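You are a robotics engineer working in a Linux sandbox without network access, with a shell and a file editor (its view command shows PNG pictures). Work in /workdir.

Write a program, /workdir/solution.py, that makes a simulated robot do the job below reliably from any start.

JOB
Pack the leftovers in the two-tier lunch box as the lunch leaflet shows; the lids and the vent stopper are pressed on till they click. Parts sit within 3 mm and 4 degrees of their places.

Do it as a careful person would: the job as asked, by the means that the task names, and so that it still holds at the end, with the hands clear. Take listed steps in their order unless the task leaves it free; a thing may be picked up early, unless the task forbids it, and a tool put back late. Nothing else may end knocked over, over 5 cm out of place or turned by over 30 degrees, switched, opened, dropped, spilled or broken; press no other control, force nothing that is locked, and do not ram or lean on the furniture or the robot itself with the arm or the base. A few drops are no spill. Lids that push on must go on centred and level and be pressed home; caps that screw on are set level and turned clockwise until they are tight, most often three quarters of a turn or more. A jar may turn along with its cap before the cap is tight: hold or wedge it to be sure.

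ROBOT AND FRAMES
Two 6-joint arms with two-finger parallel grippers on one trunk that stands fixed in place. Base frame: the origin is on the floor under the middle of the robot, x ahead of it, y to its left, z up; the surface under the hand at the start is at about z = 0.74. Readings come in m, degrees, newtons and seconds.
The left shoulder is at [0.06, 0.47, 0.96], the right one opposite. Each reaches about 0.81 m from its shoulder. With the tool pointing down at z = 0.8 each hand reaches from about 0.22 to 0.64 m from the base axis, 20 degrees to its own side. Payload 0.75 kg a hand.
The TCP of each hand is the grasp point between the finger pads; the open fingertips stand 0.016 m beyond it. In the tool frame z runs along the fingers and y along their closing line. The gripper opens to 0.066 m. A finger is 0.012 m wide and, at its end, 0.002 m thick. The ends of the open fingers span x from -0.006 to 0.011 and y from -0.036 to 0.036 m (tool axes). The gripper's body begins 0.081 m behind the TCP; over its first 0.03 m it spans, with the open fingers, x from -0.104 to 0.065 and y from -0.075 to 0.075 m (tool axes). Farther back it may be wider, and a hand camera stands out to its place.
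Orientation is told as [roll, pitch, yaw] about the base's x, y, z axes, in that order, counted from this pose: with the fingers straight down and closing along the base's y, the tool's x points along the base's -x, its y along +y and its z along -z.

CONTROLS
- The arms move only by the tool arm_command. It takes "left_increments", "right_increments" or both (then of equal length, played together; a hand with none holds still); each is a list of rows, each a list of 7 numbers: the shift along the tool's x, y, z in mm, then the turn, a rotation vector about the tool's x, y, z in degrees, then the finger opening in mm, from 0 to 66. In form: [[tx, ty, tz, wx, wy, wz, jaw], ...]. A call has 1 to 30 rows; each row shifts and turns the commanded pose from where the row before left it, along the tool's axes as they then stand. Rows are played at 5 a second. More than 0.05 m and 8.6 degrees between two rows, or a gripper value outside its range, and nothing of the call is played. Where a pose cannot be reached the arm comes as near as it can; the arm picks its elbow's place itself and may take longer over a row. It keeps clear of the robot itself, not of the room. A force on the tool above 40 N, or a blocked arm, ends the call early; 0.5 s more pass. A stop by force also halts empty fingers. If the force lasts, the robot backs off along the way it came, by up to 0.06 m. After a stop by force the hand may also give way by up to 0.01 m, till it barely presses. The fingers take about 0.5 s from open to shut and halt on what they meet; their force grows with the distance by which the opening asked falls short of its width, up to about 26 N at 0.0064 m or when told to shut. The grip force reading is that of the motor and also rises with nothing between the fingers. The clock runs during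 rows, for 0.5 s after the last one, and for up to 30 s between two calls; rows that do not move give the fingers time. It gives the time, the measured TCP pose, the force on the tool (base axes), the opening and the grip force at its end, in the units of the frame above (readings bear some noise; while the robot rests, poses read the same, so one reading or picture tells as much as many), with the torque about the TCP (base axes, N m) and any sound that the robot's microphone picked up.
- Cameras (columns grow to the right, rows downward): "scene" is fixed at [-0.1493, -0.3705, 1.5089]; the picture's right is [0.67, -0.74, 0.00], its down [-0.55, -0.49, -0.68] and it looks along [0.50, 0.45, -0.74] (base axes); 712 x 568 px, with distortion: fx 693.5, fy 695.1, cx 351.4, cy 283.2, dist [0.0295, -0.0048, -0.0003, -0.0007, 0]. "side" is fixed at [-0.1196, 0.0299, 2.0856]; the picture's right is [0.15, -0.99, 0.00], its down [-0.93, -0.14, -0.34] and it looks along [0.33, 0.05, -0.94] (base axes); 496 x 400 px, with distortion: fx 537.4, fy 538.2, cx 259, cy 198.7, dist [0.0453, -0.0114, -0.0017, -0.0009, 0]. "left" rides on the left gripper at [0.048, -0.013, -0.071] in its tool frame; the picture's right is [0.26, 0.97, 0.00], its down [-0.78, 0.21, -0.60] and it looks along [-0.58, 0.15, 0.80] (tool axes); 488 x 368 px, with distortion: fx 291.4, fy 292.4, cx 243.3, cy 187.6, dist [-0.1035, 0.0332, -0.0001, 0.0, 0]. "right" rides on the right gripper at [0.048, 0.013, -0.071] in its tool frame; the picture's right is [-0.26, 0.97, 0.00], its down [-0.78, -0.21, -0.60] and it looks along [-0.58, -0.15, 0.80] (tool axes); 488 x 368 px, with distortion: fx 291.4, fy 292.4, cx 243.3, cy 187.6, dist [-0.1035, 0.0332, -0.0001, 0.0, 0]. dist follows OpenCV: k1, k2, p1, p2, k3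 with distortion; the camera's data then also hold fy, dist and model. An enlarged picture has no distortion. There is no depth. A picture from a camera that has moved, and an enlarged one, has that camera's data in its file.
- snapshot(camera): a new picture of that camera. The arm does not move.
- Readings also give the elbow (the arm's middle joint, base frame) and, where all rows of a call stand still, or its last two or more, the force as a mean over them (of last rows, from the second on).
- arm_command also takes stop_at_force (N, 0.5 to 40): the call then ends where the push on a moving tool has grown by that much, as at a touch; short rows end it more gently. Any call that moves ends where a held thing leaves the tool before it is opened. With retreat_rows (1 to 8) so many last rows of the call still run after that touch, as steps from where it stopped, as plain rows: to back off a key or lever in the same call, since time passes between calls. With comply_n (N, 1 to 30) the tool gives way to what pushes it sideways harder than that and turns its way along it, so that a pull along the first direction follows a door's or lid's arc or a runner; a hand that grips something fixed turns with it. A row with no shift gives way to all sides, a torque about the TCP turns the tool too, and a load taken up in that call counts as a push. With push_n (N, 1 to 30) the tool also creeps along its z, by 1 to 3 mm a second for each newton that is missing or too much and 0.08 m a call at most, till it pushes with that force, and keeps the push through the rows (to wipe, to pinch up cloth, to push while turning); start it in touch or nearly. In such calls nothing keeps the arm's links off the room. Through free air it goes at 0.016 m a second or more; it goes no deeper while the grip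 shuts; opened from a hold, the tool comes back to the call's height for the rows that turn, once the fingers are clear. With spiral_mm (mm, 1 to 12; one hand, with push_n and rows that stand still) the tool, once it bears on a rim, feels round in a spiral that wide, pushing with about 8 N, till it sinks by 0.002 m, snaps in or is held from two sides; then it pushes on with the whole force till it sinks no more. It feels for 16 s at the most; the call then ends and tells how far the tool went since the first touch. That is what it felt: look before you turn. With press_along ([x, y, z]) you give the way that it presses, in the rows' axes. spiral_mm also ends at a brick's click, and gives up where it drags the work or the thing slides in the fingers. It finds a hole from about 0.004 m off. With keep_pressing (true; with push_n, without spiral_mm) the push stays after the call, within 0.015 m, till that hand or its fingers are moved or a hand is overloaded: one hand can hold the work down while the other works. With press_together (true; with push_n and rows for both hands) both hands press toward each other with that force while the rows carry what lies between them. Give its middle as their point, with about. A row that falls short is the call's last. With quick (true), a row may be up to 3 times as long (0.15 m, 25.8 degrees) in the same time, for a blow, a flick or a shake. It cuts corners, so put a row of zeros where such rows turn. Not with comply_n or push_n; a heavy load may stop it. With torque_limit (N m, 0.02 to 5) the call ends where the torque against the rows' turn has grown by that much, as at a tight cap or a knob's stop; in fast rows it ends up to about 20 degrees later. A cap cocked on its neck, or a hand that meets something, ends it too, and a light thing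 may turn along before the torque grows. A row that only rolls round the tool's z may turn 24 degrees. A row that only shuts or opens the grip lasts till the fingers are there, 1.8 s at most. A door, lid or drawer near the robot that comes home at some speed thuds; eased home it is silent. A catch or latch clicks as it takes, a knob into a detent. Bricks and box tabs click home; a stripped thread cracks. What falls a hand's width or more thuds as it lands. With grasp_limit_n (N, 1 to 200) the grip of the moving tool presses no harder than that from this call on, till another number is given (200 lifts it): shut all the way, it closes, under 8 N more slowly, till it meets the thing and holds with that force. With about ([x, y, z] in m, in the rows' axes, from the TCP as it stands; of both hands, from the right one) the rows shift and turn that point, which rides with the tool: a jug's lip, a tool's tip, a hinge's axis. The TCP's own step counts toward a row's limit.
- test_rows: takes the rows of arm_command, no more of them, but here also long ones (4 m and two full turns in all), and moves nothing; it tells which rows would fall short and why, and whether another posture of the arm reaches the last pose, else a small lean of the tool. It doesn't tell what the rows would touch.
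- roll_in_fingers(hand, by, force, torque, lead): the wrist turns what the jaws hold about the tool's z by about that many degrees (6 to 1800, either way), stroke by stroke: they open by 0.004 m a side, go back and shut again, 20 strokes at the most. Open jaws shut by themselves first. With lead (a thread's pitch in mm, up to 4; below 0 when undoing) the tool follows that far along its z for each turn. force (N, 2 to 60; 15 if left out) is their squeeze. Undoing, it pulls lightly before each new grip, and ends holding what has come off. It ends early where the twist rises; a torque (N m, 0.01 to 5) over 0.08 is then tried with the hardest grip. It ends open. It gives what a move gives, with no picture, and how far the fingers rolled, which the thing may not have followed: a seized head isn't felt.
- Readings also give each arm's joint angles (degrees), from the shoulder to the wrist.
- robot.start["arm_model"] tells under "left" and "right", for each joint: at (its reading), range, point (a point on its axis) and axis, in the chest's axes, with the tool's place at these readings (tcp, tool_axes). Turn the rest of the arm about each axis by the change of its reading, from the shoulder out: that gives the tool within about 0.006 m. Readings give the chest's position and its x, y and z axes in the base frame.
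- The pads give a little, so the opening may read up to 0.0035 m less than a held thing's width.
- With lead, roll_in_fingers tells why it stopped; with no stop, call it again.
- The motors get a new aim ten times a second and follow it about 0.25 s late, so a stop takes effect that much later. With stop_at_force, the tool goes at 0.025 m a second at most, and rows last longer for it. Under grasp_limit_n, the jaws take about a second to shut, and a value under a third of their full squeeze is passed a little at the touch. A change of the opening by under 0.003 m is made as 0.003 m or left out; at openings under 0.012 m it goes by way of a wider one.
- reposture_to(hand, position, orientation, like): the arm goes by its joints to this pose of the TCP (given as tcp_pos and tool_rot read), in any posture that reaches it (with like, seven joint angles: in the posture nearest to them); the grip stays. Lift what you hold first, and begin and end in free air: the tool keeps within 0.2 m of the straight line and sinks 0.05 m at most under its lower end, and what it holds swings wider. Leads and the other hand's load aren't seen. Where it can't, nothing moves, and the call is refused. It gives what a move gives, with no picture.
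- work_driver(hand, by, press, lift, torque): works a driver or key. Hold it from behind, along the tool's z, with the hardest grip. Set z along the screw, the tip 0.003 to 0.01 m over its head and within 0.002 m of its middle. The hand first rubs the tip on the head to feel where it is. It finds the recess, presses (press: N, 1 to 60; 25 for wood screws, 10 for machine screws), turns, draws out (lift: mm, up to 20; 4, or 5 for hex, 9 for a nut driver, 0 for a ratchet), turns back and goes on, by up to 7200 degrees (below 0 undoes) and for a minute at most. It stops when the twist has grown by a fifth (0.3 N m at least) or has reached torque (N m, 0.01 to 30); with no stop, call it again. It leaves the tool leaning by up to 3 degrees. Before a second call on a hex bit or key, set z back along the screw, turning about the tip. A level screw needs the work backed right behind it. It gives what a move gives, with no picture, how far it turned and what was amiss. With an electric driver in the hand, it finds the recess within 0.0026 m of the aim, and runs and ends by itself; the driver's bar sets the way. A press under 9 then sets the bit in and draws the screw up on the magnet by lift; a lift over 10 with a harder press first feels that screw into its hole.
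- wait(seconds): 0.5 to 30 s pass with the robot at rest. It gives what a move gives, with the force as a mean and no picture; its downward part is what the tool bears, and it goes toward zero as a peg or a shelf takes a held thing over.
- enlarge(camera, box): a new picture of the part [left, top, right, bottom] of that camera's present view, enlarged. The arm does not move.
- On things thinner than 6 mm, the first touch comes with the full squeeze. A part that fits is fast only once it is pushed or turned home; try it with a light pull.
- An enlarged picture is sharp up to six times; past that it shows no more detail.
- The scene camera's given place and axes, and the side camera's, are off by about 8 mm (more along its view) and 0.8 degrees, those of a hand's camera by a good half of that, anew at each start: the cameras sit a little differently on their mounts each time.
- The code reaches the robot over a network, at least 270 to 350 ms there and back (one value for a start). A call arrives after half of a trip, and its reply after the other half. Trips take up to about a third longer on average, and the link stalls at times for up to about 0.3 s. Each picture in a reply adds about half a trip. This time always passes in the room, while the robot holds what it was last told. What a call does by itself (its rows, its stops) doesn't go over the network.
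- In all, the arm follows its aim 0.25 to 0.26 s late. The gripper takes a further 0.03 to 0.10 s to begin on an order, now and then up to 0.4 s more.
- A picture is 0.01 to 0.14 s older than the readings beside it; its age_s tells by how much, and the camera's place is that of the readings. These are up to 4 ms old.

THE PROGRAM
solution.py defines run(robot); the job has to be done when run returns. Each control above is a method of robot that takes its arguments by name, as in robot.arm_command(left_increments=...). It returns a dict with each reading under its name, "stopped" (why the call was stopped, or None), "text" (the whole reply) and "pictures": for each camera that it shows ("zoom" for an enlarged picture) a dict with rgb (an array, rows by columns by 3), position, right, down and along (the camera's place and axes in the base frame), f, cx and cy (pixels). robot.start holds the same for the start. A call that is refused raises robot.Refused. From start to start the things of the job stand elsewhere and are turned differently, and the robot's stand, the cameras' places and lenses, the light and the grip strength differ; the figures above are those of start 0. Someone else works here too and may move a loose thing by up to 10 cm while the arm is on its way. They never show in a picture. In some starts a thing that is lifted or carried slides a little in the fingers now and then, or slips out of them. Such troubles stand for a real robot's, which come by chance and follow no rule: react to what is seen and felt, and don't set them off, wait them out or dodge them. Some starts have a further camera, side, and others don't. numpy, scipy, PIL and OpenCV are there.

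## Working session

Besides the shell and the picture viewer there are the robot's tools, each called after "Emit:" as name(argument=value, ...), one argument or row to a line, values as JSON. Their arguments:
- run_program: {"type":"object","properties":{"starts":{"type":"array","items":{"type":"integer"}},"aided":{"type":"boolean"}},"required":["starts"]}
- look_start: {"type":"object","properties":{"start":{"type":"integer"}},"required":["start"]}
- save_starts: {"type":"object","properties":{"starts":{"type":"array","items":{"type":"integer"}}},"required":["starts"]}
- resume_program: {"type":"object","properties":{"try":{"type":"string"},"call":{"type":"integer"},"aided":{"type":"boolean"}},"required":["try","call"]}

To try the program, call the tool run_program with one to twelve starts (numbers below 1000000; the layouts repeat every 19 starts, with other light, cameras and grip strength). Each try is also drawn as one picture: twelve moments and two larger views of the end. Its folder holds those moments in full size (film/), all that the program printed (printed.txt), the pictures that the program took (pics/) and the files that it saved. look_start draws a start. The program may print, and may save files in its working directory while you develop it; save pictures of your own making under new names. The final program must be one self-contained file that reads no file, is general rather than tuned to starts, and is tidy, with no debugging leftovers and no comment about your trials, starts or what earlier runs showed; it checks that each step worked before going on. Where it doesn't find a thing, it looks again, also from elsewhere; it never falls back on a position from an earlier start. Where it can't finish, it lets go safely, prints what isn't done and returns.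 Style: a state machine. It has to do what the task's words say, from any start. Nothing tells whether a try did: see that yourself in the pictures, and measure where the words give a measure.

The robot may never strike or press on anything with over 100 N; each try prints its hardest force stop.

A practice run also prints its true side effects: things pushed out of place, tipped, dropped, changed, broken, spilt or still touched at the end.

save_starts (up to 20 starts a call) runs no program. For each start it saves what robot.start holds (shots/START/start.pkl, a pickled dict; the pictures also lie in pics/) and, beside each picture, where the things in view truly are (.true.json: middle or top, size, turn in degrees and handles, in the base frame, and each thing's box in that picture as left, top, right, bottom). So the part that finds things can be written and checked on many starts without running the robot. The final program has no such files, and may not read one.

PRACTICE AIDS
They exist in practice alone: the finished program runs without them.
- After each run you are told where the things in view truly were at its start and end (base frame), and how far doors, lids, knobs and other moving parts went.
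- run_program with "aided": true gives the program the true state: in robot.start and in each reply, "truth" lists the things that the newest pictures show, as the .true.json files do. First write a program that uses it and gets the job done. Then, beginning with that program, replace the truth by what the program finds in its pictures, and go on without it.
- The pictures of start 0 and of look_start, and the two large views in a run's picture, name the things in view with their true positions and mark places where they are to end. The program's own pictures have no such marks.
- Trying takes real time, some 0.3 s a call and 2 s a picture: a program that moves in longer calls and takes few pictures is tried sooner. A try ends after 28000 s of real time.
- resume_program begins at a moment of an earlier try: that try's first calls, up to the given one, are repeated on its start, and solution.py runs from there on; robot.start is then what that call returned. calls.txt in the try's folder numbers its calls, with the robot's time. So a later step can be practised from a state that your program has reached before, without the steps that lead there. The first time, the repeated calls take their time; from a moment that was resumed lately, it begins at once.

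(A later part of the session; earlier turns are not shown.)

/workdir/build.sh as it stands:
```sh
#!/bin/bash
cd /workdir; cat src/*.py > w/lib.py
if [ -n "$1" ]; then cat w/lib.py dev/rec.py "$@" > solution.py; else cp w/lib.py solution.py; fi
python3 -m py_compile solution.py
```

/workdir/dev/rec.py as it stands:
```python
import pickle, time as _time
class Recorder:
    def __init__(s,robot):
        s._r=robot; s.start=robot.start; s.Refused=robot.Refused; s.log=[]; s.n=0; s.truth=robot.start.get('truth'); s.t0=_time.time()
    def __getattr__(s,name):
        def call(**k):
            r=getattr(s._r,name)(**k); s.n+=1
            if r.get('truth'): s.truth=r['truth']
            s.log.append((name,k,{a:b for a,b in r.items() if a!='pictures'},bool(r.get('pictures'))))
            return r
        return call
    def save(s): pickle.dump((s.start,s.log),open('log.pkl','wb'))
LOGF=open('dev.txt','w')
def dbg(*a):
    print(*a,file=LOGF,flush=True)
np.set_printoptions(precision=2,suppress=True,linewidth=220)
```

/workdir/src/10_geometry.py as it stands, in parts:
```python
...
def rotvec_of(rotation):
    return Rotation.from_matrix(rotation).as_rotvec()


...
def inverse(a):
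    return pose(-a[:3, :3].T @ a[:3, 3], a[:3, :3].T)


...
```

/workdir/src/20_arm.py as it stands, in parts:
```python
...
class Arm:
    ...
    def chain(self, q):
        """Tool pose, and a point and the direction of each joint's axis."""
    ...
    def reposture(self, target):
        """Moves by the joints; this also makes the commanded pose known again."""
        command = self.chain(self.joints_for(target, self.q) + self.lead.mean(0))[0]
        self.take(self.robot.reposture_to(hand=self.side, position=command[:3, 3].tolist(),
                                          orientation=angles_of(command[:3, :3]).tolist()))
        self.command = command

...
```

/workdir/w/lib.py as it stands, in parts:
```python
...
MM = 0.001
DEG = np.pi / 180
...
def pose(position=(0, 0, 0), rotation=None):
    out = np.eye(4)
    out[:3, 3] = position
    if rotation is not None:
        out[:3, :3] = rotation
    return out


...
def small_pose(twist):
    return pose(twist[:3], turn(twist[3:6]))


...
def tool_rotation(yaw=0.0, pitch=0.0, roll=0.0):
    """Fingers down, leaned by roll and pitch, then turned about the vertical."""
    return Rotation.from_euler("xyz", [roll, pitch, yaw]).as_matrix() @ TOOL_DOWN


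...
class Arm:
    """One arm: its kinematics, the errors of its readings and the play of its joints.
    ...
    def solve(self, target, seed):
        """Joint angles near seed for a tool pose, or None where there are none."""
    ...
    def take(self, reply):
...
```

```bash
cd /workdir && ls w runs runs/008_start2 runs/008_start2/pics shots/0 shots/0/pics && cat w/mont.py && cat w/study2.py | head -150
```

```text
runs:
002_start3
003_start3
004_start0
005_start0
006_start0
007_start13
007_start5
008_start11
008_start18
008_start2
008_start4
008_start7
008_start9

runs/008_start2:
calls.txt
dev.txt
film
film.png
log.pkl
pics
printed.txt
solution.py

runs/008_start2/pics:
000_left.json
000_left.png
000_right.json
000_right.png
000_scene.json
000_scene.png
000_side.json
000_side.png
003_scene.json
003_scene.png
005_zoom.json
005_zoom.png
008_zoom.json
008_zoom.png
011_zoom.json
011_zoom.png
013_zoom.json
013_zoom.png
016_zoom.json
016_zoom.png
019_zoom.json
019_zoom.png
022_zoom.json
022_zoom.png
024_zoom.json
024_zoom.png
154_zoom.json
154_zoom.png
157_zoom.json
157_zoom.png
160_zoom.json
160_zoom.png
163_zoom.json
163_zoom.png
165_zoom.json
165_zoom.png
167_zoom.json
167_zoom.png
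170_zoom.json
170_zoom.png
172_zoom.json
172_zoom.png
176_zoom.json
176_zoom.png
323_zoom.json
323_zoom.png
325_zoom.json
325_zoom.png

shots/0:
pics
start.pkl

shots/0/pics:
000_left.json
000_left.png
000_left.true.json
000_right.json
000_right.png
000_right.true.json
000_scene.json
000_scene.png
000_scene.true.json
000_side.json
000_side.png
000_side.true.json

w:
a.png
b.png
base.py
c.png
leaf0.png
leaf1.png
leaf2.png
lib.py
mont.py
ov.py
p10.png
p11.png
p12.png
p13.png
p2.png
p3.png
p4.png
p5.png
p6.png
p7.png
p8.png
p9.png
panel.py
panels.json
q10.png
q11.png
q12.png
q13.png
q14.png
q2.png
q3.png
q4.png
q5.png
q6.png
q7.png
q8.png
q9.png
rect.py
study.py
study2.py
study3.py
import sys, cv2, numpy as np
def mont(files,out,cols,scale=1.0,labels=None):
    ims=[cv2.imread(f) for f in files]
    ims=[cv2.resize(i,None,fx=scale,fy=scale,interpolation=cv2.INTER_AREA if scale<1 else cv2.INTER_CUBIC) for i in ims]
    h=max(i.shape[0] for i in ims); w=max(i.shape[1] for i in ims)
    rows=(len(ims)+cols-1)//cols
    M=np.zeros((rows*h,cols*w,3),np.uint8)
    for k,i in enumerate(ims):
        i=i.copy()
        cv2.putText(i,(labels[k] if labels else files[k][-28:]),(3,14),0,0.45,(0,0,0),3)
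        cv2.putText(i,(labels[k] if labels else files[k][-28:]),(3,14),0,0.45,(255,255,255),1)
        M[k//cols*h:k//cols*h+i.shape[0],k%cols*w:k%cols*w+i.shape[1]]=i
    cv2.imwrite(out,M)
if __name__=='__main__':
    mont(sys.argv[4:],sys.argv[1],int(sys.argv[2]),float(sys.argv[3]))
from study import *
run=sys.argv[1]
log=pickle.load(open(run+'/log.pkl','rb')); st=log[0][2]; kin=Kin(st['arm_model']['left'])
tr={t['name']:t for t in st['truth']}; lo=tr['lower lunch box tier']; up=tr['upper lunch box tier']
XL=place(prism(rrect(.098,.065,.007),0.0005,.0535),*lo['centre'][:2],lo['yaw'],.74)
XU=place(prism(rrect(.098,.065,.007),0.0065,.0535),*up['centre'][:2],up['yaw'],.744)
V=pickle.load(open(run+'/poses.pkl','rb'))
C=np.linalg.inv(TT(Rof(st['left_tool_rot']),st['left_tcp_pos']))@camT(st['pictures']['left'])
def grav(q):
    F,P,A=kin.fk(q,True); coms=[(P[1]+P[2])/2,(P[2]+P[3])/2,(P[3]+P[4])/2,(P[4]+P[5])/2,F[:3,3]-F[:3,2]*.11-F[:3,0]*.01]; m=[.8,.3,.4,.15,.6]
    return np.array([sum(np.cross(c-P[j],[0,0,-9.81*mm])@A[j] for k,(c,mm) in enumerate(zip(coms,m)) if k+1>=j) for j in range(6)])
for v in V:
    v['g']=grav(v['q']); v['qc']=kin.ik(TT(v['cmd'][1],v['cmd'][0]),v['q']); v['qr']=np.radians(v['r']['left_joint angles'])[J]
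    im=cv2.GaussianBlur(log[v['i']][2]['pictures']['zoom']['rgb'].astype(np.float32),(0,0),.7); R,G,B=im.transpose(2,0,1)
    v['teal']=np.clip((B-R)/(B+R+30),-.3,.3); v['cream']=im.min(2)/255; v['bad']=(ndi.binary_dilation(im.max(2)<45,iterations=3)&~(v['teal']>0.15)).astype(float)
def model(x,v):
    q=v['q']+x[:6]+x[12:18]*v['g']+x[18:24]*np.tanh(v['g']/0.05)+x[24:30]*np.sign(v['qc']-v['q'])+x[33:39]*(v['q']-V[1]['q'])
    return kin.fk(q)@C@EXP(x[6:12])
def box(x,P):
    c=np.r_[lo['centre'][:2],0]; return (P-c)@rv([0,0,x[32]]).T+c+[x[30],x[31],0]
def fit(sig,x,cream):
    for rad in ((25,12,6,3) if not x.any() else (4,2)):
        for v in V:
            T=model(x,v)
            v['M']=measure(v['p'],T,XL,v['teal'],v['bad'],rad) if x.any() else (v['P'][:v['nl']],v['N'][:v['nl']],v['d'][:v['nl']])
            v['U']=measure(v['p'],T,XU,v['cream'],v['bad'],rad)
        uc=cream and rad<7
        act=sig>0; x[~act]=0
        def f(y):
            x=np.zeros(len(sig)); x[act]=y; r=[]
            for v in V:
                T=model(x,v); P,N,d=v['M']; r.append((proj(v['p'],T,box(x,P))*N).sum(1)-d)
                if uc: P,N,d=v['U']; r.append(((proj(v['p'],T,P)*N).sum(1)-d)*.5)
            return np.r_[np.concatenate(r),y/sig[act]*.5]
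        o=least_squares(f,x[act],loss='soft_l1',f_scale=.5,x_scale=sig[act]); x[act]=o.x
    print('med res px',np.median(abs(o.fun)).round(3),np.percentile(abs(o.fun),90).round(2))
    print(' off',np.degrees(x[:6]),'mount',x[6:9]*1e3,np.degrees(x[9:12]),'\n comp',np.degrees(x[12:18]),'play',np.degrees(x[18:24]),'dirplay',np.degrees(x[24:30]),'scale%',x[33:39]*100,'box',x[30:32]*1e3,np.degrees(x[32]))
    return x
S=lambda a,b,c,d:np.r_[[.05]*6,[.004]*3,[.01]*3,[a]*6,[b]*6,[c]*6,.001,.001,.01,[d]*6]
x=fit(S(0,0,0,0),np.zeros(39),True)
x=fit(S(.02,0,0,0),x,True)
x=fit(S(.02,.01,0,0),x,True)
x=fit(S(.02,.01,.01,0),x,True)
x=fit(S(.02,.01,.01,.02),x,True)
for v in V:
    T=model(x,v); P,N,d=v['M']
    if len(P)>60:
        o=least_squares(lambda y:(proj(v['p'],T@EXP(y),box(x,P))*N).sum(1)-d,np.zeros(6),loss='soft_l1',f_scale=.3)
        print(v['i'],'free',o.x[:3]*1e3,np.degrees(o.x[3:]),np.median(abs(o.fun)).round(2),'g',v['g'],'cmd-q',np.degrees(v['qc']-v['q']),'q-qr',np.degrees(v['q']-v['qr']).round(1))
```

View /workdir/start0/pics/000_scene.png

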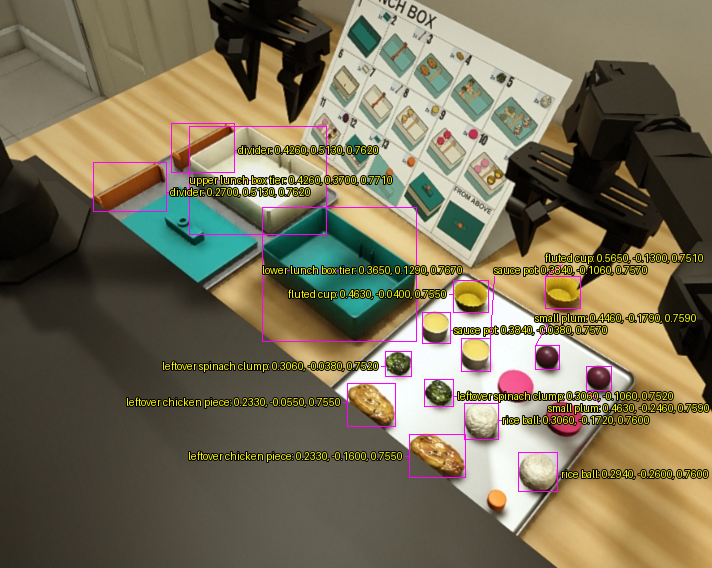

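```bash
cd /workdir && python3 w/mont.py w/a.png 3 0.85 runs/008_start{2,4,7,9,11,18}/pics/003_scene.png && python3 w/mont.py w/b.png 4 0.9 $(ls runs/008_start4/pics/*_zoom.png | head -20); cat runs/008_start4/dev.txt | head -40
```

```text
left move [-0.  -0.4 -1.1] [ 0.28  0.1  -0.2 ] [-0.15 -2.2  -0.97 -0.2  -0.15 -0.2   0.18 -0.27  0.    0.16  0.4   0.18]
left move [-0.4  0.2 -0.3] [-0.17 -0.1   0.1 ] [-0.15 -2.2  -0.97 -0.18 -0.3  -0.16  0.19 -0.36  0.16  0.16  0.4   0.18]
left move [ 0.8 -0.7 -0.2] [-0.12  0.19 -0.02] [-0.15 -2.12 -0.97 -0.09 -0.27 -0.16  0.13 -0.36  0.07  0.16  0.4   0.09]
left move [-0.4 -0.  -2.2] [0.38 0.3  0.06] [-0.09 -2.12 -0.89 -0.17 -0.27 -0.05  0.13 -0.26  0.07  0.16  0.38  0.09]
left move [-0.8 -0.3 -2.7] [ 0.4   0.47 -0.33] [-0.09 -1.91 -0.89 -0.2  -0.27 -0.1   0.21 -0.26  0.09  0.16  0.38  0.09]
left move [-0.7 -0.2 -1.8] [0.28 0.14 0.07] [-0.01 -1.8  -0.89 -0.2  -0.32 -0.1   0.21 -0.26  0.13  0.11  0.38  0.23]
left move [ 0.2 -0.3 -0.7] [-0.    0.1  -0.09] [-0.01 -1.8  -0.92 -0.17 -0.32 -0.15  0.19 -0.21  0.13  0.11  0.37  0.23]
left move [ 1.6 -0.   1.3] [-0.4  -0.5   0.13] [-0.05 -1.88 -0.92 -0.23 -0.32 -0.15  0.19 -0.21  0.16  0.11  0.19  0.27]
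left far [-0.04 -0.41  0.6 ] [0.21 0.18 0.29] settle 2 0.29
left down [-0.04  0.09 -1.  ] [-0.07  0.16  0.02] settle 6 1.02
left small [ 0.45 -0.59  0.26] [0.07 0.17 0.11] settle 6 0.65
left far [ 0.04 -1.36  0.7 ] [-0.3  -0.1   0.03] settle 5 0.38
left down [ 0.54 -0.46 -1.  ] [-0.04  0.05 -0.08] settle 6 0.4
left small [ 0.92 -2.03  1.1 ] [-0.47 -0.2   0.03] settle 5 0.39
left far [ 0.07  0.69 -2.  ] [0.67 0.07 0.16] settle 2 0.38
left down [-0.03  1.09  1.6 ] [-0.08 -0.13  0.12] settle 6 1.32
left small [-0.09  0.48  0.41] [-0.11  0.01  0.01] settle 6 1.32
left far [1.53 0.61 0.4 ] [ 0.02 -0.06  0.35] settle 5 0.17
left down [-0.37  0.11 -0.4 ] [-0.28 -0.09 -0.07] settle 6 1.36
left small [-0.23  0.95 -0.12] [-0.21  0.22  0.43] settle 5 0.28
left far [-0.26  0.27  0.9 ] [ 0.09 -0.37 -0.06] settle 5 0.36
left down [-0.56  0.37  0.2 ] [0.12 0.12 0.  ] settle 6 1.12
left small [-1.16 -0.19 -0.98] [ 0.   -0.17 -0.04] settle 2 0.23
left far [-0.33 -0.14  0.6 ] [-0.23  0.01 -0.06] settle 6 0.85
left down [ 0.27 -0.14  0.4 ] [ 0.03 -0.13  0.2 ] settle 1 0.4
left small [-0.74  0.93 -0.81] [0.27 0.3  0.3 ] settle 6 1.24
[[-0.13 -2.31 -0.63 -0.13  0.01  0.03]
 [ 0.24 -0.27 -0.09  0.    0.12  0.32]]
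right move [-1.1  0.1 -2.8] [-0.19  0.5   0.17] [-0.15 -2.2  -0.75 -0.2  -0.15 -0.2   0.18 -0.28  0.    0.23  0.3   0.15]
right move [-0.7 -1.1 -1.3] [-0.17  0.1  -0.1 ] [-0.15 -2.2  -0.75 -0.22 -0.19 -0.16  0.17 -0.28  0.12  0.23  0.3   0.15]
right move [0.2 0.7 0.7] [ 0.17  0.1  -0.3 ] [-0.15 -2.19 -0.75 -0.14 -0.17 -0.16  0.15 -0.28  0.06  0.23  0.3   0.24]
right move [-0.5  0.3  0.3] [ 0.09 -0.1   0.07] [-0.13 -2.19 -0.59 -0.13 -0.17 -0.19  0.15 -0.39  0.06  0.23  0.19  0.24]
right move [1.4 0.2 1.4] [ 0.3  -0.2   0.24] [-0.13 -2.19 -0.59 -0.17 -0.25 -0.31  0.11 -0.45  0.05  0.23  0.19  0.24]
right move [ 31.8 -37.6  -8. ] [-1.86 -1.67 47.18] [-0.37 -2.19 -0.83 -0.17 -0.25 -0.55  0.11 -0.21  0.05  0.47  0.43  0.24]
right move [  21.8 -154.6  -15.8] [-2.74  0.25 47.38] [-0.61 -2.43 -0.83 -0.17 -0.49 -0.55  0.11 -0.21  0.29  0.23  0.43 -0.  ]
right far [ 11.95 -48.02  -6.4 ] [-1.77 -0.83 46.86] settle 6 66.52
right down [ 29.15 -40.12   6.2 ] [-3.03 -3.76 48.14] settle 6 68.3
right small [ 27.44 -12.27   5.86] [-0.7  -6.61 45.8 ] settle 6 63.97
right far [ 46.28 -56.54  -4.  ] [ 0.2  -9.48 38.26] settle 6 48.13
right down [57.78 15.66 -9.8 ] [ 0.55 -0.38 42.08] settle 6 54.27
```

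View /workdir/w/a.png

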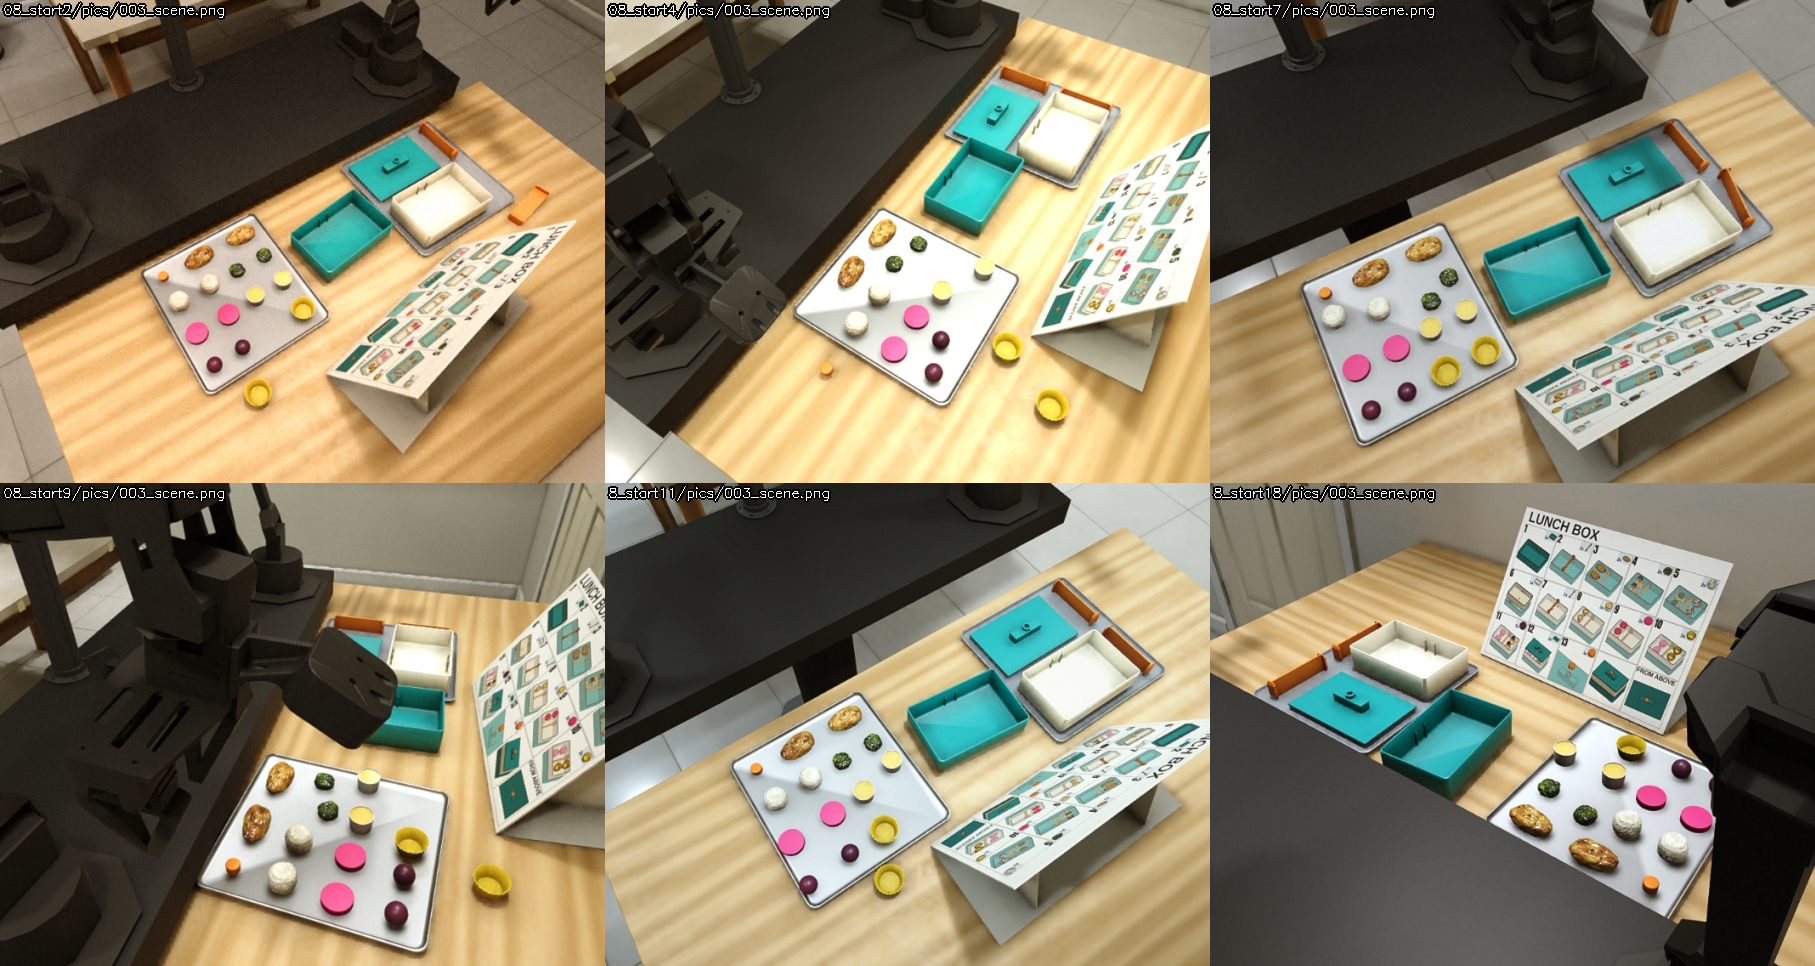

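View /workdir/w/b.png

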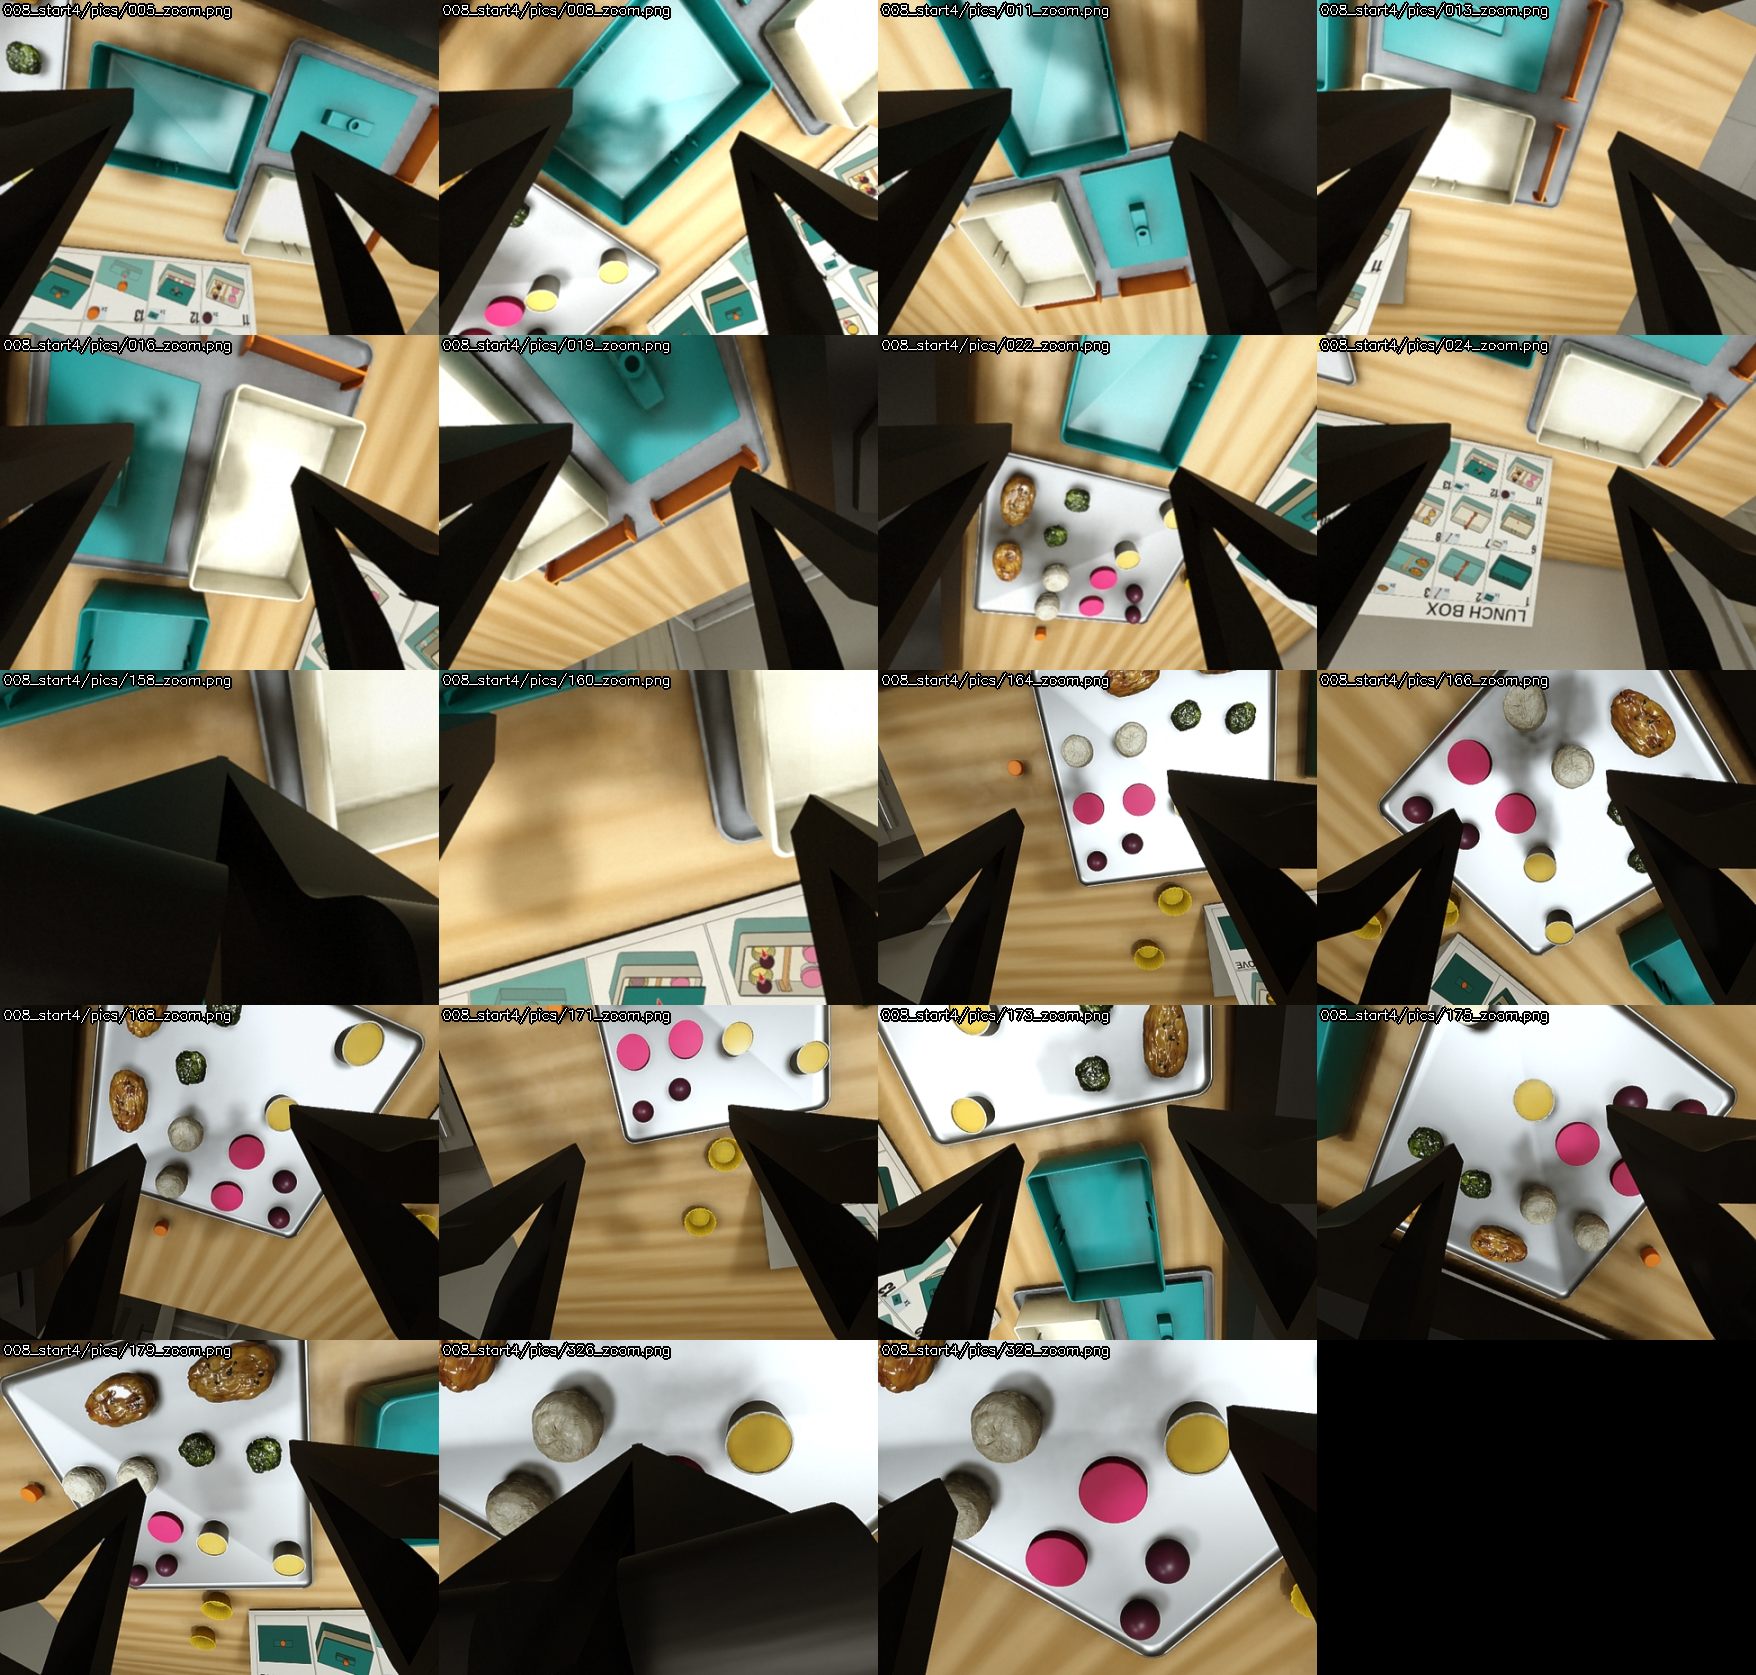

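```bash
cd /workdir
./build.sh && cat > w/fr.py <<'E'
import sys,pickle; sys.path.insert(0,'/workdir/w')
from lib import *
np.set_printoptions(precision=2,suppress=True,linewidth=220)
class R: pass
def load(run,side='left'):
    st,log=pickle.load(open(run+'/log.pkl','rb')); r=R(); r.start=st; a=Arm(r,side); out=[]; cmd=a.read; qc=a.q
    for name,k,rep,_ in log:
        if name=='reposture_to' and k['hand']==side:
            cmd=pose(k['position'],tool_rotation(*np.radians(k['orientation'])[::-1])); a.take(rep); qc=a.solve(cmd,a.q); out.append((0,qc,a.q,None,a.force)); continue
        if name=='arm_command' and side+'_increments' in k:
            tr=[]
            for row in k[side+'_increments']:
                cmd=cmd@small_pose(np.r_[np.array(row[:3])*MM,np.array(row[3:6])*DEG]); s=a.solve(cmd,qc); qc=qc if s is None else s; tr.append(qc)
            a.take(rep); out.append((len(tr),qc,a.q,np.array(tr),a.force))
    return a,out
if __name__=='__main__':
    a,o=load(sys.argv[1])
    for i in range(int(sys.argv[2]),int(sys.argv[3])):
        n,qc,q,tr,F=o[i]
        print('%2d'%n,'dc',(qc-o[i-1][1])/DEG,'dq',(q-o[i-1][2])/DEG,'lead',(qc-q)/DEG,F)
E
python3 w/fr.py runs/008_start4 14 62 | sed 's/  */ /g'
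```

```text
 2 dc [-0.03 -1.77 -0.37 0.07 0.13 -0. ] dq [-0.01 -0.07 -0.46 0.08 0.13 0.15] lead [-0.11 -2.09 -0.32 0.26 -0.1 -0.18] [-0.4 0.8 -3.5]
 2 dc [-0.02 -0.15 0.74 -0.22 -0.12 -0.11] dq [-0.22 0.03 0.12 0.06 -0.04 -0.24] lead [ 0.09 -2.27 0.3 -0.03 -0.18 -0.05] [ 5.3 -3.4 -1.7]
 2 dc [ 0.27 -0.17 0.21 -0. -0.06 0.12] dq [ 0.08 -0.23 0.36 -0.01 -0.03 -0.02] lead [ 0.28 -2.21 0.15 -0.01 -0.21 0.08] [ 5.2 -3.8 -1.4]
 2 dc [ 0.08 0.94 -0.66 -0. -0.04 -0. ] dq [ 0.21 -0.1 0.12 -0.07 -0.41 -0.08] lead [ 0.15 -1.16 -0.62 0.06 0.17 0.16] [ 0.7 -0.1 -0.4]
 2 dc [-0.22 0.95 -0.12 0.24 0.34 -0. ] dq [ 0. 0.04 -0.04 0.1 0.3 0.18] lead [-0.06 -0.25 -0.71 0.19 0.2 -0.01] [-4. 2.1 0.9]
 2 dc [-0.02 0.13 -0.51 -0.48 0.36 0.06] dq [-0.05 -0.04 -0.21 -0.11 0.05 -0.1 ] lead [-0.04 -0.08 -1.01 -0.17 0.51 0.15] [-4.9 2.3 0.2]
 2 dc [ 0.11 0.08 -0.14 0.44 0.13 -0. ] dq [ 0.03 0.19 -0.39 -0.01 0.3 0.05] lead [ 0.04 -0.2 -0.75 0.28 0.34 0.1 ] [-3.9 3. 0.7]
 2 dc [-0.11 -1.01 0.97 0.05 -0.12 -0. ] dq [-0.09 0.03 0.3 0.31 -0. -0.01] lead [ 0.02 -1.23 -0.08 0.02 0.23 0.11] [ 3.7 -3.2 -0.1]
 2 dc [ 0.22 -1.01 -0.93 -0.46 -0. -0. ] dq [-0.01 -0.36 -0.16 -0.32 0.19 0.03] lead [ 0.25 -1.88 -0.86 -0.13 0.04 0.09] [-0.4 0.1 -3.8]
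 2 dc [ 0.05 2.01 -0.07 0.3 -0.14 0. ] dq [ 0.06 0.38 -0.48 0.03 -0.1 0.03] lead [ 0.24 -0.25 -0.45 0.13 0.01 0.05] [-5.3 3.4 0.8]
 2 dc [-0.11 -1.78 0.82 -0.11 -0.04 0. ] dq [ 0. 0.08 0.08 -0.02 0.04 0.02] lead [ 0.13 -2.11 0.29 0.05 -0.07 0.03] [ 4.9 -3.1 -1.6]
 2 dc [ 0. -0.09 0.21 0.14 -0.06 0. ] dq [-0.02 -0.03 0.25 0.05 0.09 -0.13] lead [ 0.15 -2.17 0.25 0.13 -0.23 0.17] [ 5.7 -3.2 -2.3]
 5 dc [-0.16 -3.97 -3.28 -0.41 6.78 0.43] dq [ 0.01 -4.13 -2.27 -0.15 6.3 0.17] lead [-0.02 -2.01 -0.76 -0.13 0.25 0.43] [-0.3 -0.4 -3.6]
13 dc [ 16.83 17.23 -25.37 -1.67 -2.74 90.27] dq [ 16.52 15.48 -25.4 -1.76 -2.6 90.38] lead [ 0.29 -0.25 -0.73 -0.04 0.12 0.32] [-4.2 5.3 -1.5]
 2 dc [ 0.02 -1.86 -0.04 0.27 -0.47 -0.16] dq [-0.06 0.07 -0.59 0.29 -0.05 -0.14] lead [ 0.37 -2.18 -0.18 -0.06 -0.31 0.3 ] [ 3.4 -4.3 -1.3]
 2 dc [ 0.08 -0.06 0.92 -0.23 -0.09 0.17] dq [ 0.12 -0.06 0.94 -0.27 -0.51 0.29] lead [ 0.33 -2.18 -0.21 -0.02 0.11 0.18] [ 5.2 -6.9 -0.4]
 2 dc [-0.18 -0.02 -0.57 0.1 0.49 -0.21] dq [ 0.01 -0.03 0. -0.01 0.12 0.02] lead [ 0.14 -2.17 -0.78 0.09 0.48 -0.04] [ 1.4 -2.1 -3. ]
 2 dc [-0.17 0.96 -0.31 0.07 0.18 0. ] dq [-0.01 -0.02 -0.18 0.1 0.21 -0.04] lead [-0.02 -1.18 -0.91 0.06 0.45 -0.01] [-2.2 1.9 -1.1]
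 2 dc [ 0.16 0.97 -0.19 -0.06 -0.19 -0. ] dq [ 0.02 0.09 -0.4 -0.09 0.1 0.05] lead [ 0.12 -0.3 -0.7 0.08 0.16 -0.06] [-5.7 6.7 -0.6]
 9 dc [-0.17 2.76 4. 0.11 -6.27 -0.28] dq [ 0.01 2.54 3.54 0.05 -6.07 -0.13] lead [-0.06 -0.08 -0.24 0.14 -0.04 -0.21] [-0.2 -0.1 1.9]
 2 dc [-0.02 0.08 -0.67 0.03 0.21 -0.06] dq [ 0.03 0.29 -0.09 -0.04 0.1 0.04] lead [-0.11 -0.28 -0.81 0.21 0.07 -0.32] [-4.1 5.2 0.6]
 2 dc [-0.05 -1.97 -0.05 0.08 -0.23 -0.14] dq [-0.1 0.03 -0.51 0.26 0.21 -0.2 ] lead [-0.05 -2.28 -0.35 0.03 -0.37 -0.26] [-1.2 1.5 -2.6]
 2 dc [ 0.41 -0.08 0.65 -0.22 -0.25 0.24] dq [ 0.18 -0.04 0.33 -0.23 -0.22 0.07] lead [ 0.18 -2.32 -0.03 0.04 -0.4 -0.08] [ 5.5 -8.1 -1.2]
 2 dc [-0.39 -0.05 0.08 0.12 -0.1 -0. ] dq [-0.11 -0.06 0.22 0.17 -0.44 -0.28] lead [-0.11 -2.31 -0.17 -0.01 -0.05 0.19] [ 4.8 -7.1 -0.2]
 2 dc [-0.03 1.01 -0.42 -0.06 0.8 0.24] dq [-0.12 -0.02 0.09 0.05 0.34 0.07] lead [-0.02 -1.28 -0.68 -0.12 0.4 0.36] [ 1.9 -3.8 -0.8]
 2 dc [ 0.32 0. -0.14 -0.09 -0.3 -0.18] dq [ 0.13 -0.02 -0.18 -0.33 0.06 0.26] lead [ 0.17 -1.26 -0.64 0.12 0.04 -0.08] [-2.1 3.8 -1.3]
 2 dc [ 0.06 1.04 -0.28 0.08 0.53 0.11] dq [ 0.03 0.03 -0.07 0.06 0.45 0.01] lead [ 0.19 -0.25 -0.85 0.15 0.13 0.01] [-4.6 6.8 -0.1]
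 2 dc [-0.11 -1.02 -0.09 0.05 -0.55 0. ] dq [ 0.03 0. -0.34 0.06 -0.16 0.01] lead [ 0.05 -1.28 -0.6 0.14 -0.27 0. ] [-3.3 2.6 -1.6]
 2 dc [-0.12 0. 0.58 0.05 -0.09 0. ] dq [-0.01 -0.01 0.01 0.03 -0.2 -0.02] lead [-0.05 -1.27 -0.03 0.16 -0.15 0.03] [-0.9 -0.2 -1. ]
 2 dc [ 0.11 0. 0.08 -0.01 0.53 0. ] dq [ 0.01 0.01 -0.01 -0.03 0.2 0.02] lead [ 0.05 -1.28 0.06 0.18 0.17 0. ] [ 0.6 -0.1 -0.1]
 2 dc [-0.12 0. 0.09 0.04 -0.47 -0. ] dq [-0.01 -0.01 0.03 0. -0.03 -0.01] lead [-0.06 -1.27 0.11 0.22 -0.27 0.01] [ 3. -3.6 0.9]
 2 dc [ 0.12 0. 0.06 0.05 -0.07 -0. ] dq [-0.03 -0.01 0.15 -0. -0.14 0.07] lead [ 0.08 -1.26 0.03 0.27 -0.2 -0.06] [ 2.6 -3.5 1.1]
 5 dc [-0.22 -3.85 -3.69 -0.09 6.25 0.04] dq [-0.13 -2.29 -3.41 0.09 6.32 -0.04] lead [-0.01 -2.82 -0.25 0.09 -0.27 0.02] [ 0.3 -1.3 -3.7]
12 dc [ 4.47 -16.08 26.5 -8.7 -9.38 -57.99] dq [ 4.18 -16.83 26.43 -8.34 -9.86 -58.07] lead [ 0.28 -2.07 -0.18 -0.27 0.22 0.1 ] [ 4.4 -5.8 -0.4]
 2 dc [ 0.04 2.26 -0.52 -0.13 0.23 0.57] dq [ 0.07 0.19 0.04 -0.39 0.06 0.38] lead [ 0.25 -0.01 -0.74 -0.01 0.39 0.3 ] [-2.1 3.4 0.4]
 2 dc [ 0.02 0.17 -0.18 0.32 0.26 -0.22] dq [-0.01 0.1 -0.07 0.05 0.06 -0.04] lead [ 0.27 0.07 -0.85 0.26 0.59 0.11] [-1.4 3.7 0.7]
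 9 dc [ 0.02 3.91 3.58 -0.86 -7.03 1.28] dq [ 0.08 4.33 2.52 -0.49 -6.39 0.97] lead [ 0.22 -0.35 0.21 -0.11 -0.04 0.42] [ 0.5 -0.6 2.8]
 2 dc [-0.31 -2.36 0.1 -0.03 0.27 -0.18] dq [-0.15 -0.6 0.37 0.08 0.09 -0.11] lead [ 0.06 -2.11 -0.07 -0.23 0.14 0.35] [ 3.4 -5.1 -1.9]
 2 dc [ 0.29 2.21 -0.85 -0.11 -0.27 0.23] dq [ 0.2 0.23 -0.25 -0.45 0.01 0.58] lead [ 0.15 -0.13 -0.67 0.11 -0.14 0. ] [-2.6 3.5 0.8]
 2 dc [-0.22 -1.03 0.77 0.44 -0.07 -0.46] dq [-0.03 -0.03 -0.02 0.55 0.05 -0.28] lead [-0.04 -1.14 0.12 -0.01 -0.26 -0.19] [ 1.7 -1.9 0.1]
 2 dc [-0.05 1.02 0.1 -0.23 -0.1 0.08] dq [-0.09 0.09 0.16 -0.02 -0.48 -0.03] lead [ 0. -0.2 0.06 -0.22 0.12 -0.07] [ 0.7 -1.2 3.4]
 2 dc [ 0.1 -2.05 -0.39 -0.17 0.71 0. ] dq [-0.01 0.01 -0.1 -0.31 1.1 -0.11] lead [ 0.12 -2.26 -0.23 -0.08 -0.27 0.03] [ 0.4 -0.2 -2.5]
 2 dc [ 0.09 -0.05 0.38 0.22 -0.48 -0. ] dq [-0.07 -0.17 0.03 0.07 -0.45 -0.08] lead [ 0.28 -2.14 0.13 0.07 -0.3 0.11] [ 3.5 -4.5 -1.4]
 2 dc [-0.32 -0.53 0.54 -0.07 -0.14 -0.15] dq [ 0.02 -0.35 0.4 -0.06 -0.14 0.07] lead [-0.06 -2.33 0.26 0.06 -0.3 -0.11] [ 4.3 -5.9 -2.3]
 2 dc [-0.02 -0.06 0.06 0.08 -0.04 0. ] dq [-0. -0.03 0.06 -0. -0.02 0. ] lead [-0.08 -2.36 0.27 0.15 -0.31 -0.11] [ 3.3 -5.6 -2.1]
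 2 dc [-0.04 -0.09 0.07 0.05 -0.05 0. ] dq [-0.01 -0.16 0.05 0.07 -0.02 -0.05] lead [-0.12 -2.29 0.29 0.13 -0.34 -0.06] [ 3.7 -6.1 -1.8]
 2 dc [-0.03 2.14 0.04 -0.11 -0.03 -0. ] dq [-0.09 0.04 0.48 -0.05 -0.52 0.1 ] lead [-0.06 -0.19 -0.15 0.08 0.15 -0.16] [ 0.6 -2.2 2.4]
 2 dc [ 0.35 -1.06 -0.99 0.11 0.4 -0. ] dq [ 0.04 -0.08 -0.52 0.01 0.48 -0.22] lead [ 0.25 -1.18 -0.62 0.18 0.07 0.06] [-1.6 1.9 -2.5]
```

```bash
cd /workdir && cat > dev/e2.py <<'E'
def exp(robot):
    A={s:Arm(robot,s) for s in ('left','right')}
    def P(x,y,z,yaw=0,pitch=0,roll=0): return pose((x,y,z),tool_rotation(yaw*DEG,pitch*DEG,roll*DEG))
    q0={}
    for s,sg in(('left',1),('right',-1)):
        a=A[s]; a.reposture(P(0.36,0.2*sg,0.9,0,0)); q0[s]=a.solve(a.command,a.q)
    out=[]
    def go(tag,offs):
        k={}
        for s,a in A.items():
            rows=[]
            for o in offs:
                c=a.chain(q0[s]+np.radians(o))[0]; st=inverse(a.command)@c; a.command=c
                rows.append([float(v) for v in (*st[:3,3]/MM,*rotvec_of(st[:3,:3])/DEG,66)])
            k[s+'_increments']=rows
        r=robot.arm_command(**k); rec(tag,offs[-1],r)
    def rec(tag,o,r):
        for a in A.values(): a.take(r)
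        out.append((tag,np.array(o,float),[(A[s].q-q0[s])/DEG for s in A],r['time_s'],[A[s].force for s in A]))
    E=np.eye(6); rng=np.random.default_rng(0)
    for j in (2,4):
        for v in list(np.arange(1,15)*.1)+list(1.4-np.arange(1,25)*.1): go('stair%d'%j,[E[j]*v])
        go('x',[E[j]*0])
    W=np.array([.5,2,1,.7,1,.7])
    for v in list(np.arange(1,13)*.1)+list(1.2-np.arange(1,25)*.1): go('stairall',[W*v])
    cur=W*v
    for tag,n in (('step',1),('ramp4',4),('ramp12',12)):
        for i in range(14):
            t=W*rng.uniform(.6,1.6,6)*(1 if i%2==0 else -1)
            go(tag,[cur+(t-cur)*(k+1)/n for k in range(n)]); cur=t
            rec(tag+'w',cur,robot.wait(seconds=.5))
    B=np.array([.3,1.3,.8,.4,.5,.4])
    for tag,seq in (('dith2',[1.6,-1.5,1.4,-1.3,1.2,-1.1,1,-.9,.8,-.6,.4,0]),('dith4',[1.4,1.4,-1.2,-1.2,1,1,-.9,-.9,.7,.7,-.5,-.5,0])):
        for i in range(12):
            t=W*rng.uniform(-.4,.4,6); go(tag,[t+B*v for v in seq]); cur=t
    pickle.dump(out,open('fr.pkl','wb'))
E
./build.sh dev/e2.py
```

```text
(no output)
```

Emit:
run_program(
  starts=[0,5],
  aided=true,
)

```text
start 0: the program crashed; ended at 0 s after 0 calls; force stops 0; side effects: none; picture: runs/009_start0/film.png
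truly, at the start (base frame, m): lower lunch box tier middle [0.365, 0.129, 0.767], turned -92.0 degrees; upper lunch box tier middle [0.426, 0.37, 0.771], turned -90.0 degrees; divider middle [0.27, 0.513, 0.762], turned -90.0 degrees; leftover chicken piece middle [0.233, -0.055, 0.755], turned -95.0 degrees; leftover spinach clump middle [0.306, -0.038, 0.752], turned -90.0 degrees; rice ball middle [0.306, -0.172, 0.76], turned -90.0 degrees; sauce pot middle [0.384, -0.038, 0.757], turned -90.0 degrees; fluted cup middle [0.463, -0.04, 0.755], turned -90.0 degrees; small plum middle [0.446, -0.179, 0.759], turned 1.0 degrees; divider middle [0.426, 0.513, 0.762], turned -90.0 degrees; leftover chicken piece middle [0.233, -0.16, 0.755], turned -85.0 degrees; leftover spinach clump middle [0.306, -0.106, 0.752], turned -10.0 degrees; rice ball middle [0.294, -0.26, 0.76], turned 44.0 degrees; sauce pot middle [0.384, -0.106, 0.757], turned -90.0 degrees; fluted cup middle [0.565, -0.13, 0.751], turned -6.0 degrees; small plum middle [0.463, -0.246, 0.759], turned -90.0 degrees
truly, at the end (base frame, m): lower lunch box tier middle [0.365, 0.129, 0.767], turned -92.0 degrees; upper lunch box tier middle [0.426, 0.37, 0.771], turned -90.0 degrees; divider middle [0.27, 0.513, 0.762], turned -90.0 degrees; leftover chicken piece middle [0.233, -0.055, 0.755], turned -95.0 degrees; leftover spinach clump middle [0.306, -0.038, 0.752], turned -90.0 degrees; rice ball middle [0.306, -0.172, 0.76], turned -90.0 degrees; sauce pot middle [0.384, -0.038, 0.757], turned -90.0 degrees; fluted cup middle [0.463, -0.04, 0.755], turned -90.0 degrees; small plum middle [0.446, -0.179, 0.759], turned 1.0 degrees; divider middle [0.426, 0.513, 0.762], turned -90.0 degrees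; leftover chicken piece middle [0.233, -0.16, 0.755], turned -85.0 degrees; leftover spinach clump middle [0.306, -0.106, 0.752], turned -10.0 degrees; rice ball middle [0.294, -0.26, 0.76], turned 44.0 degrees; sauce pot middle [0.384, -0.106, 0.757], turned -90.0 degrees; fluted cup middle [0.565, -0.13, 0.751], turned -6.0 degrees; small plum middle [0.463, -0.246, 0.759], turned -90.0 degrees
Traceback (most recent call last):
KeyError: 'run'

start 5: the program crashed; ended at 0 s after 0 calls; force stops 0; side effects: none; picture: runs/009_start5/film.png
truly, at the start (base frame, m): lower lunch box tier middle [0.397, 0.121, 0.767], turned -88.0 degrees; upper lunch box tier middle [0.426, 0.37, 0.771], turned -90.0 degrees; divider middle [0.27, 0.513, 0.762], turned -90.0 degrees; leftover chicken piece middle [0.233, -0.055, 0.755], turned -95.0 degrees; leftover spinach clump middle [0.306, -0.038, 0.752], turned -90.0 degrees; rice ball middle [0.306, -0.172, 0.76], turned -90.0 degrees; sauce pot middle [0.384, -0.038, 0.757], turned -90.0 degrees; fluted cup middle [0.551, -0.162, 0.751], turned 101.0 degrees; small plum middle [0.463, -0.184, 0.759], turned -90.0 degrees; divider middle [0.426, 0.513, 0.762], turned -90.0 degrees; leftover chicken piece middle [0.233, -0.16, 0.755], turned -85.0 degrees; leftover spinach clump middle [0.324, -0.091, 0.752], turned -70.0 degrees; rice ball middle [0.289, -0.249, 0.76], turned 131.0 degrees; sauce pot middle [0.451, -0.026, 0.757], turned 40.0 degrees; fluted cup middle [0.463, -0.114, 0.755], turned -90.0 degrees; small plum middle [0.463, -0.246, 0.759], turned -90.0 degrees
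truly, at the end (base frame, m): lower lunch box tier middle [0.397, 0.121, 0.767], turned -88.0 degrees; upper lunch box tier middle [0.426, 0.37, 0.771], turned -90.0 degrees; divider middle [0.27, 0.513, 0.762], turned -90.0 degrees; leftover chicken piece middle [0.233, -0.055, 0.755], turned -95.0 degrees; leftover spinach clump middle [0.306, -0.038, 0.752], turned -90.0 degrees; rice ball middle [0.306, -0.172, 0.76], turned -90.0 degrees; sauce pot middle [0.384, -0.038, 0.757], turned -90.0 degrees; fluted cup middle [0.551, -0.162, 0.751], turned 101.0 degrees; small plum middle [0.463, -0.184, 0.759], turned -90.0 degrees; divider middle [0.426, 0.513, 0.762], turned -90.0 degrees; leftover chicken piece middle [0.233, -0.16, 0.755], turned -85.0 degrees; leftover spinach clump middle [0.324, -0.091, 0.752], turned -70.0 degrees; rice ball middle [0.289, -0.249, 0.76], turned 131.0 degrees; sauce pot middle [0.451, -0.026, 0.757], turned 40.0 degrees; fluted cup middle [0.463, -0.114, 0.755], turned -90.0 degrees; small plum middle [0.463, -0.246, 0.759], turned -90.0 degrees
Traceback (most recent call last):
KeyError: 'run'
```

```bash
cd /workdir && cat >> dev/rec.py <<'E'
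def run(robot):
    robot=Recorder(robot)
    try: exp(robot)
    finally: robot.save()
E
./build.sh dev/e2.py && grep -c "^def run" solution.py
```

```text
1
```

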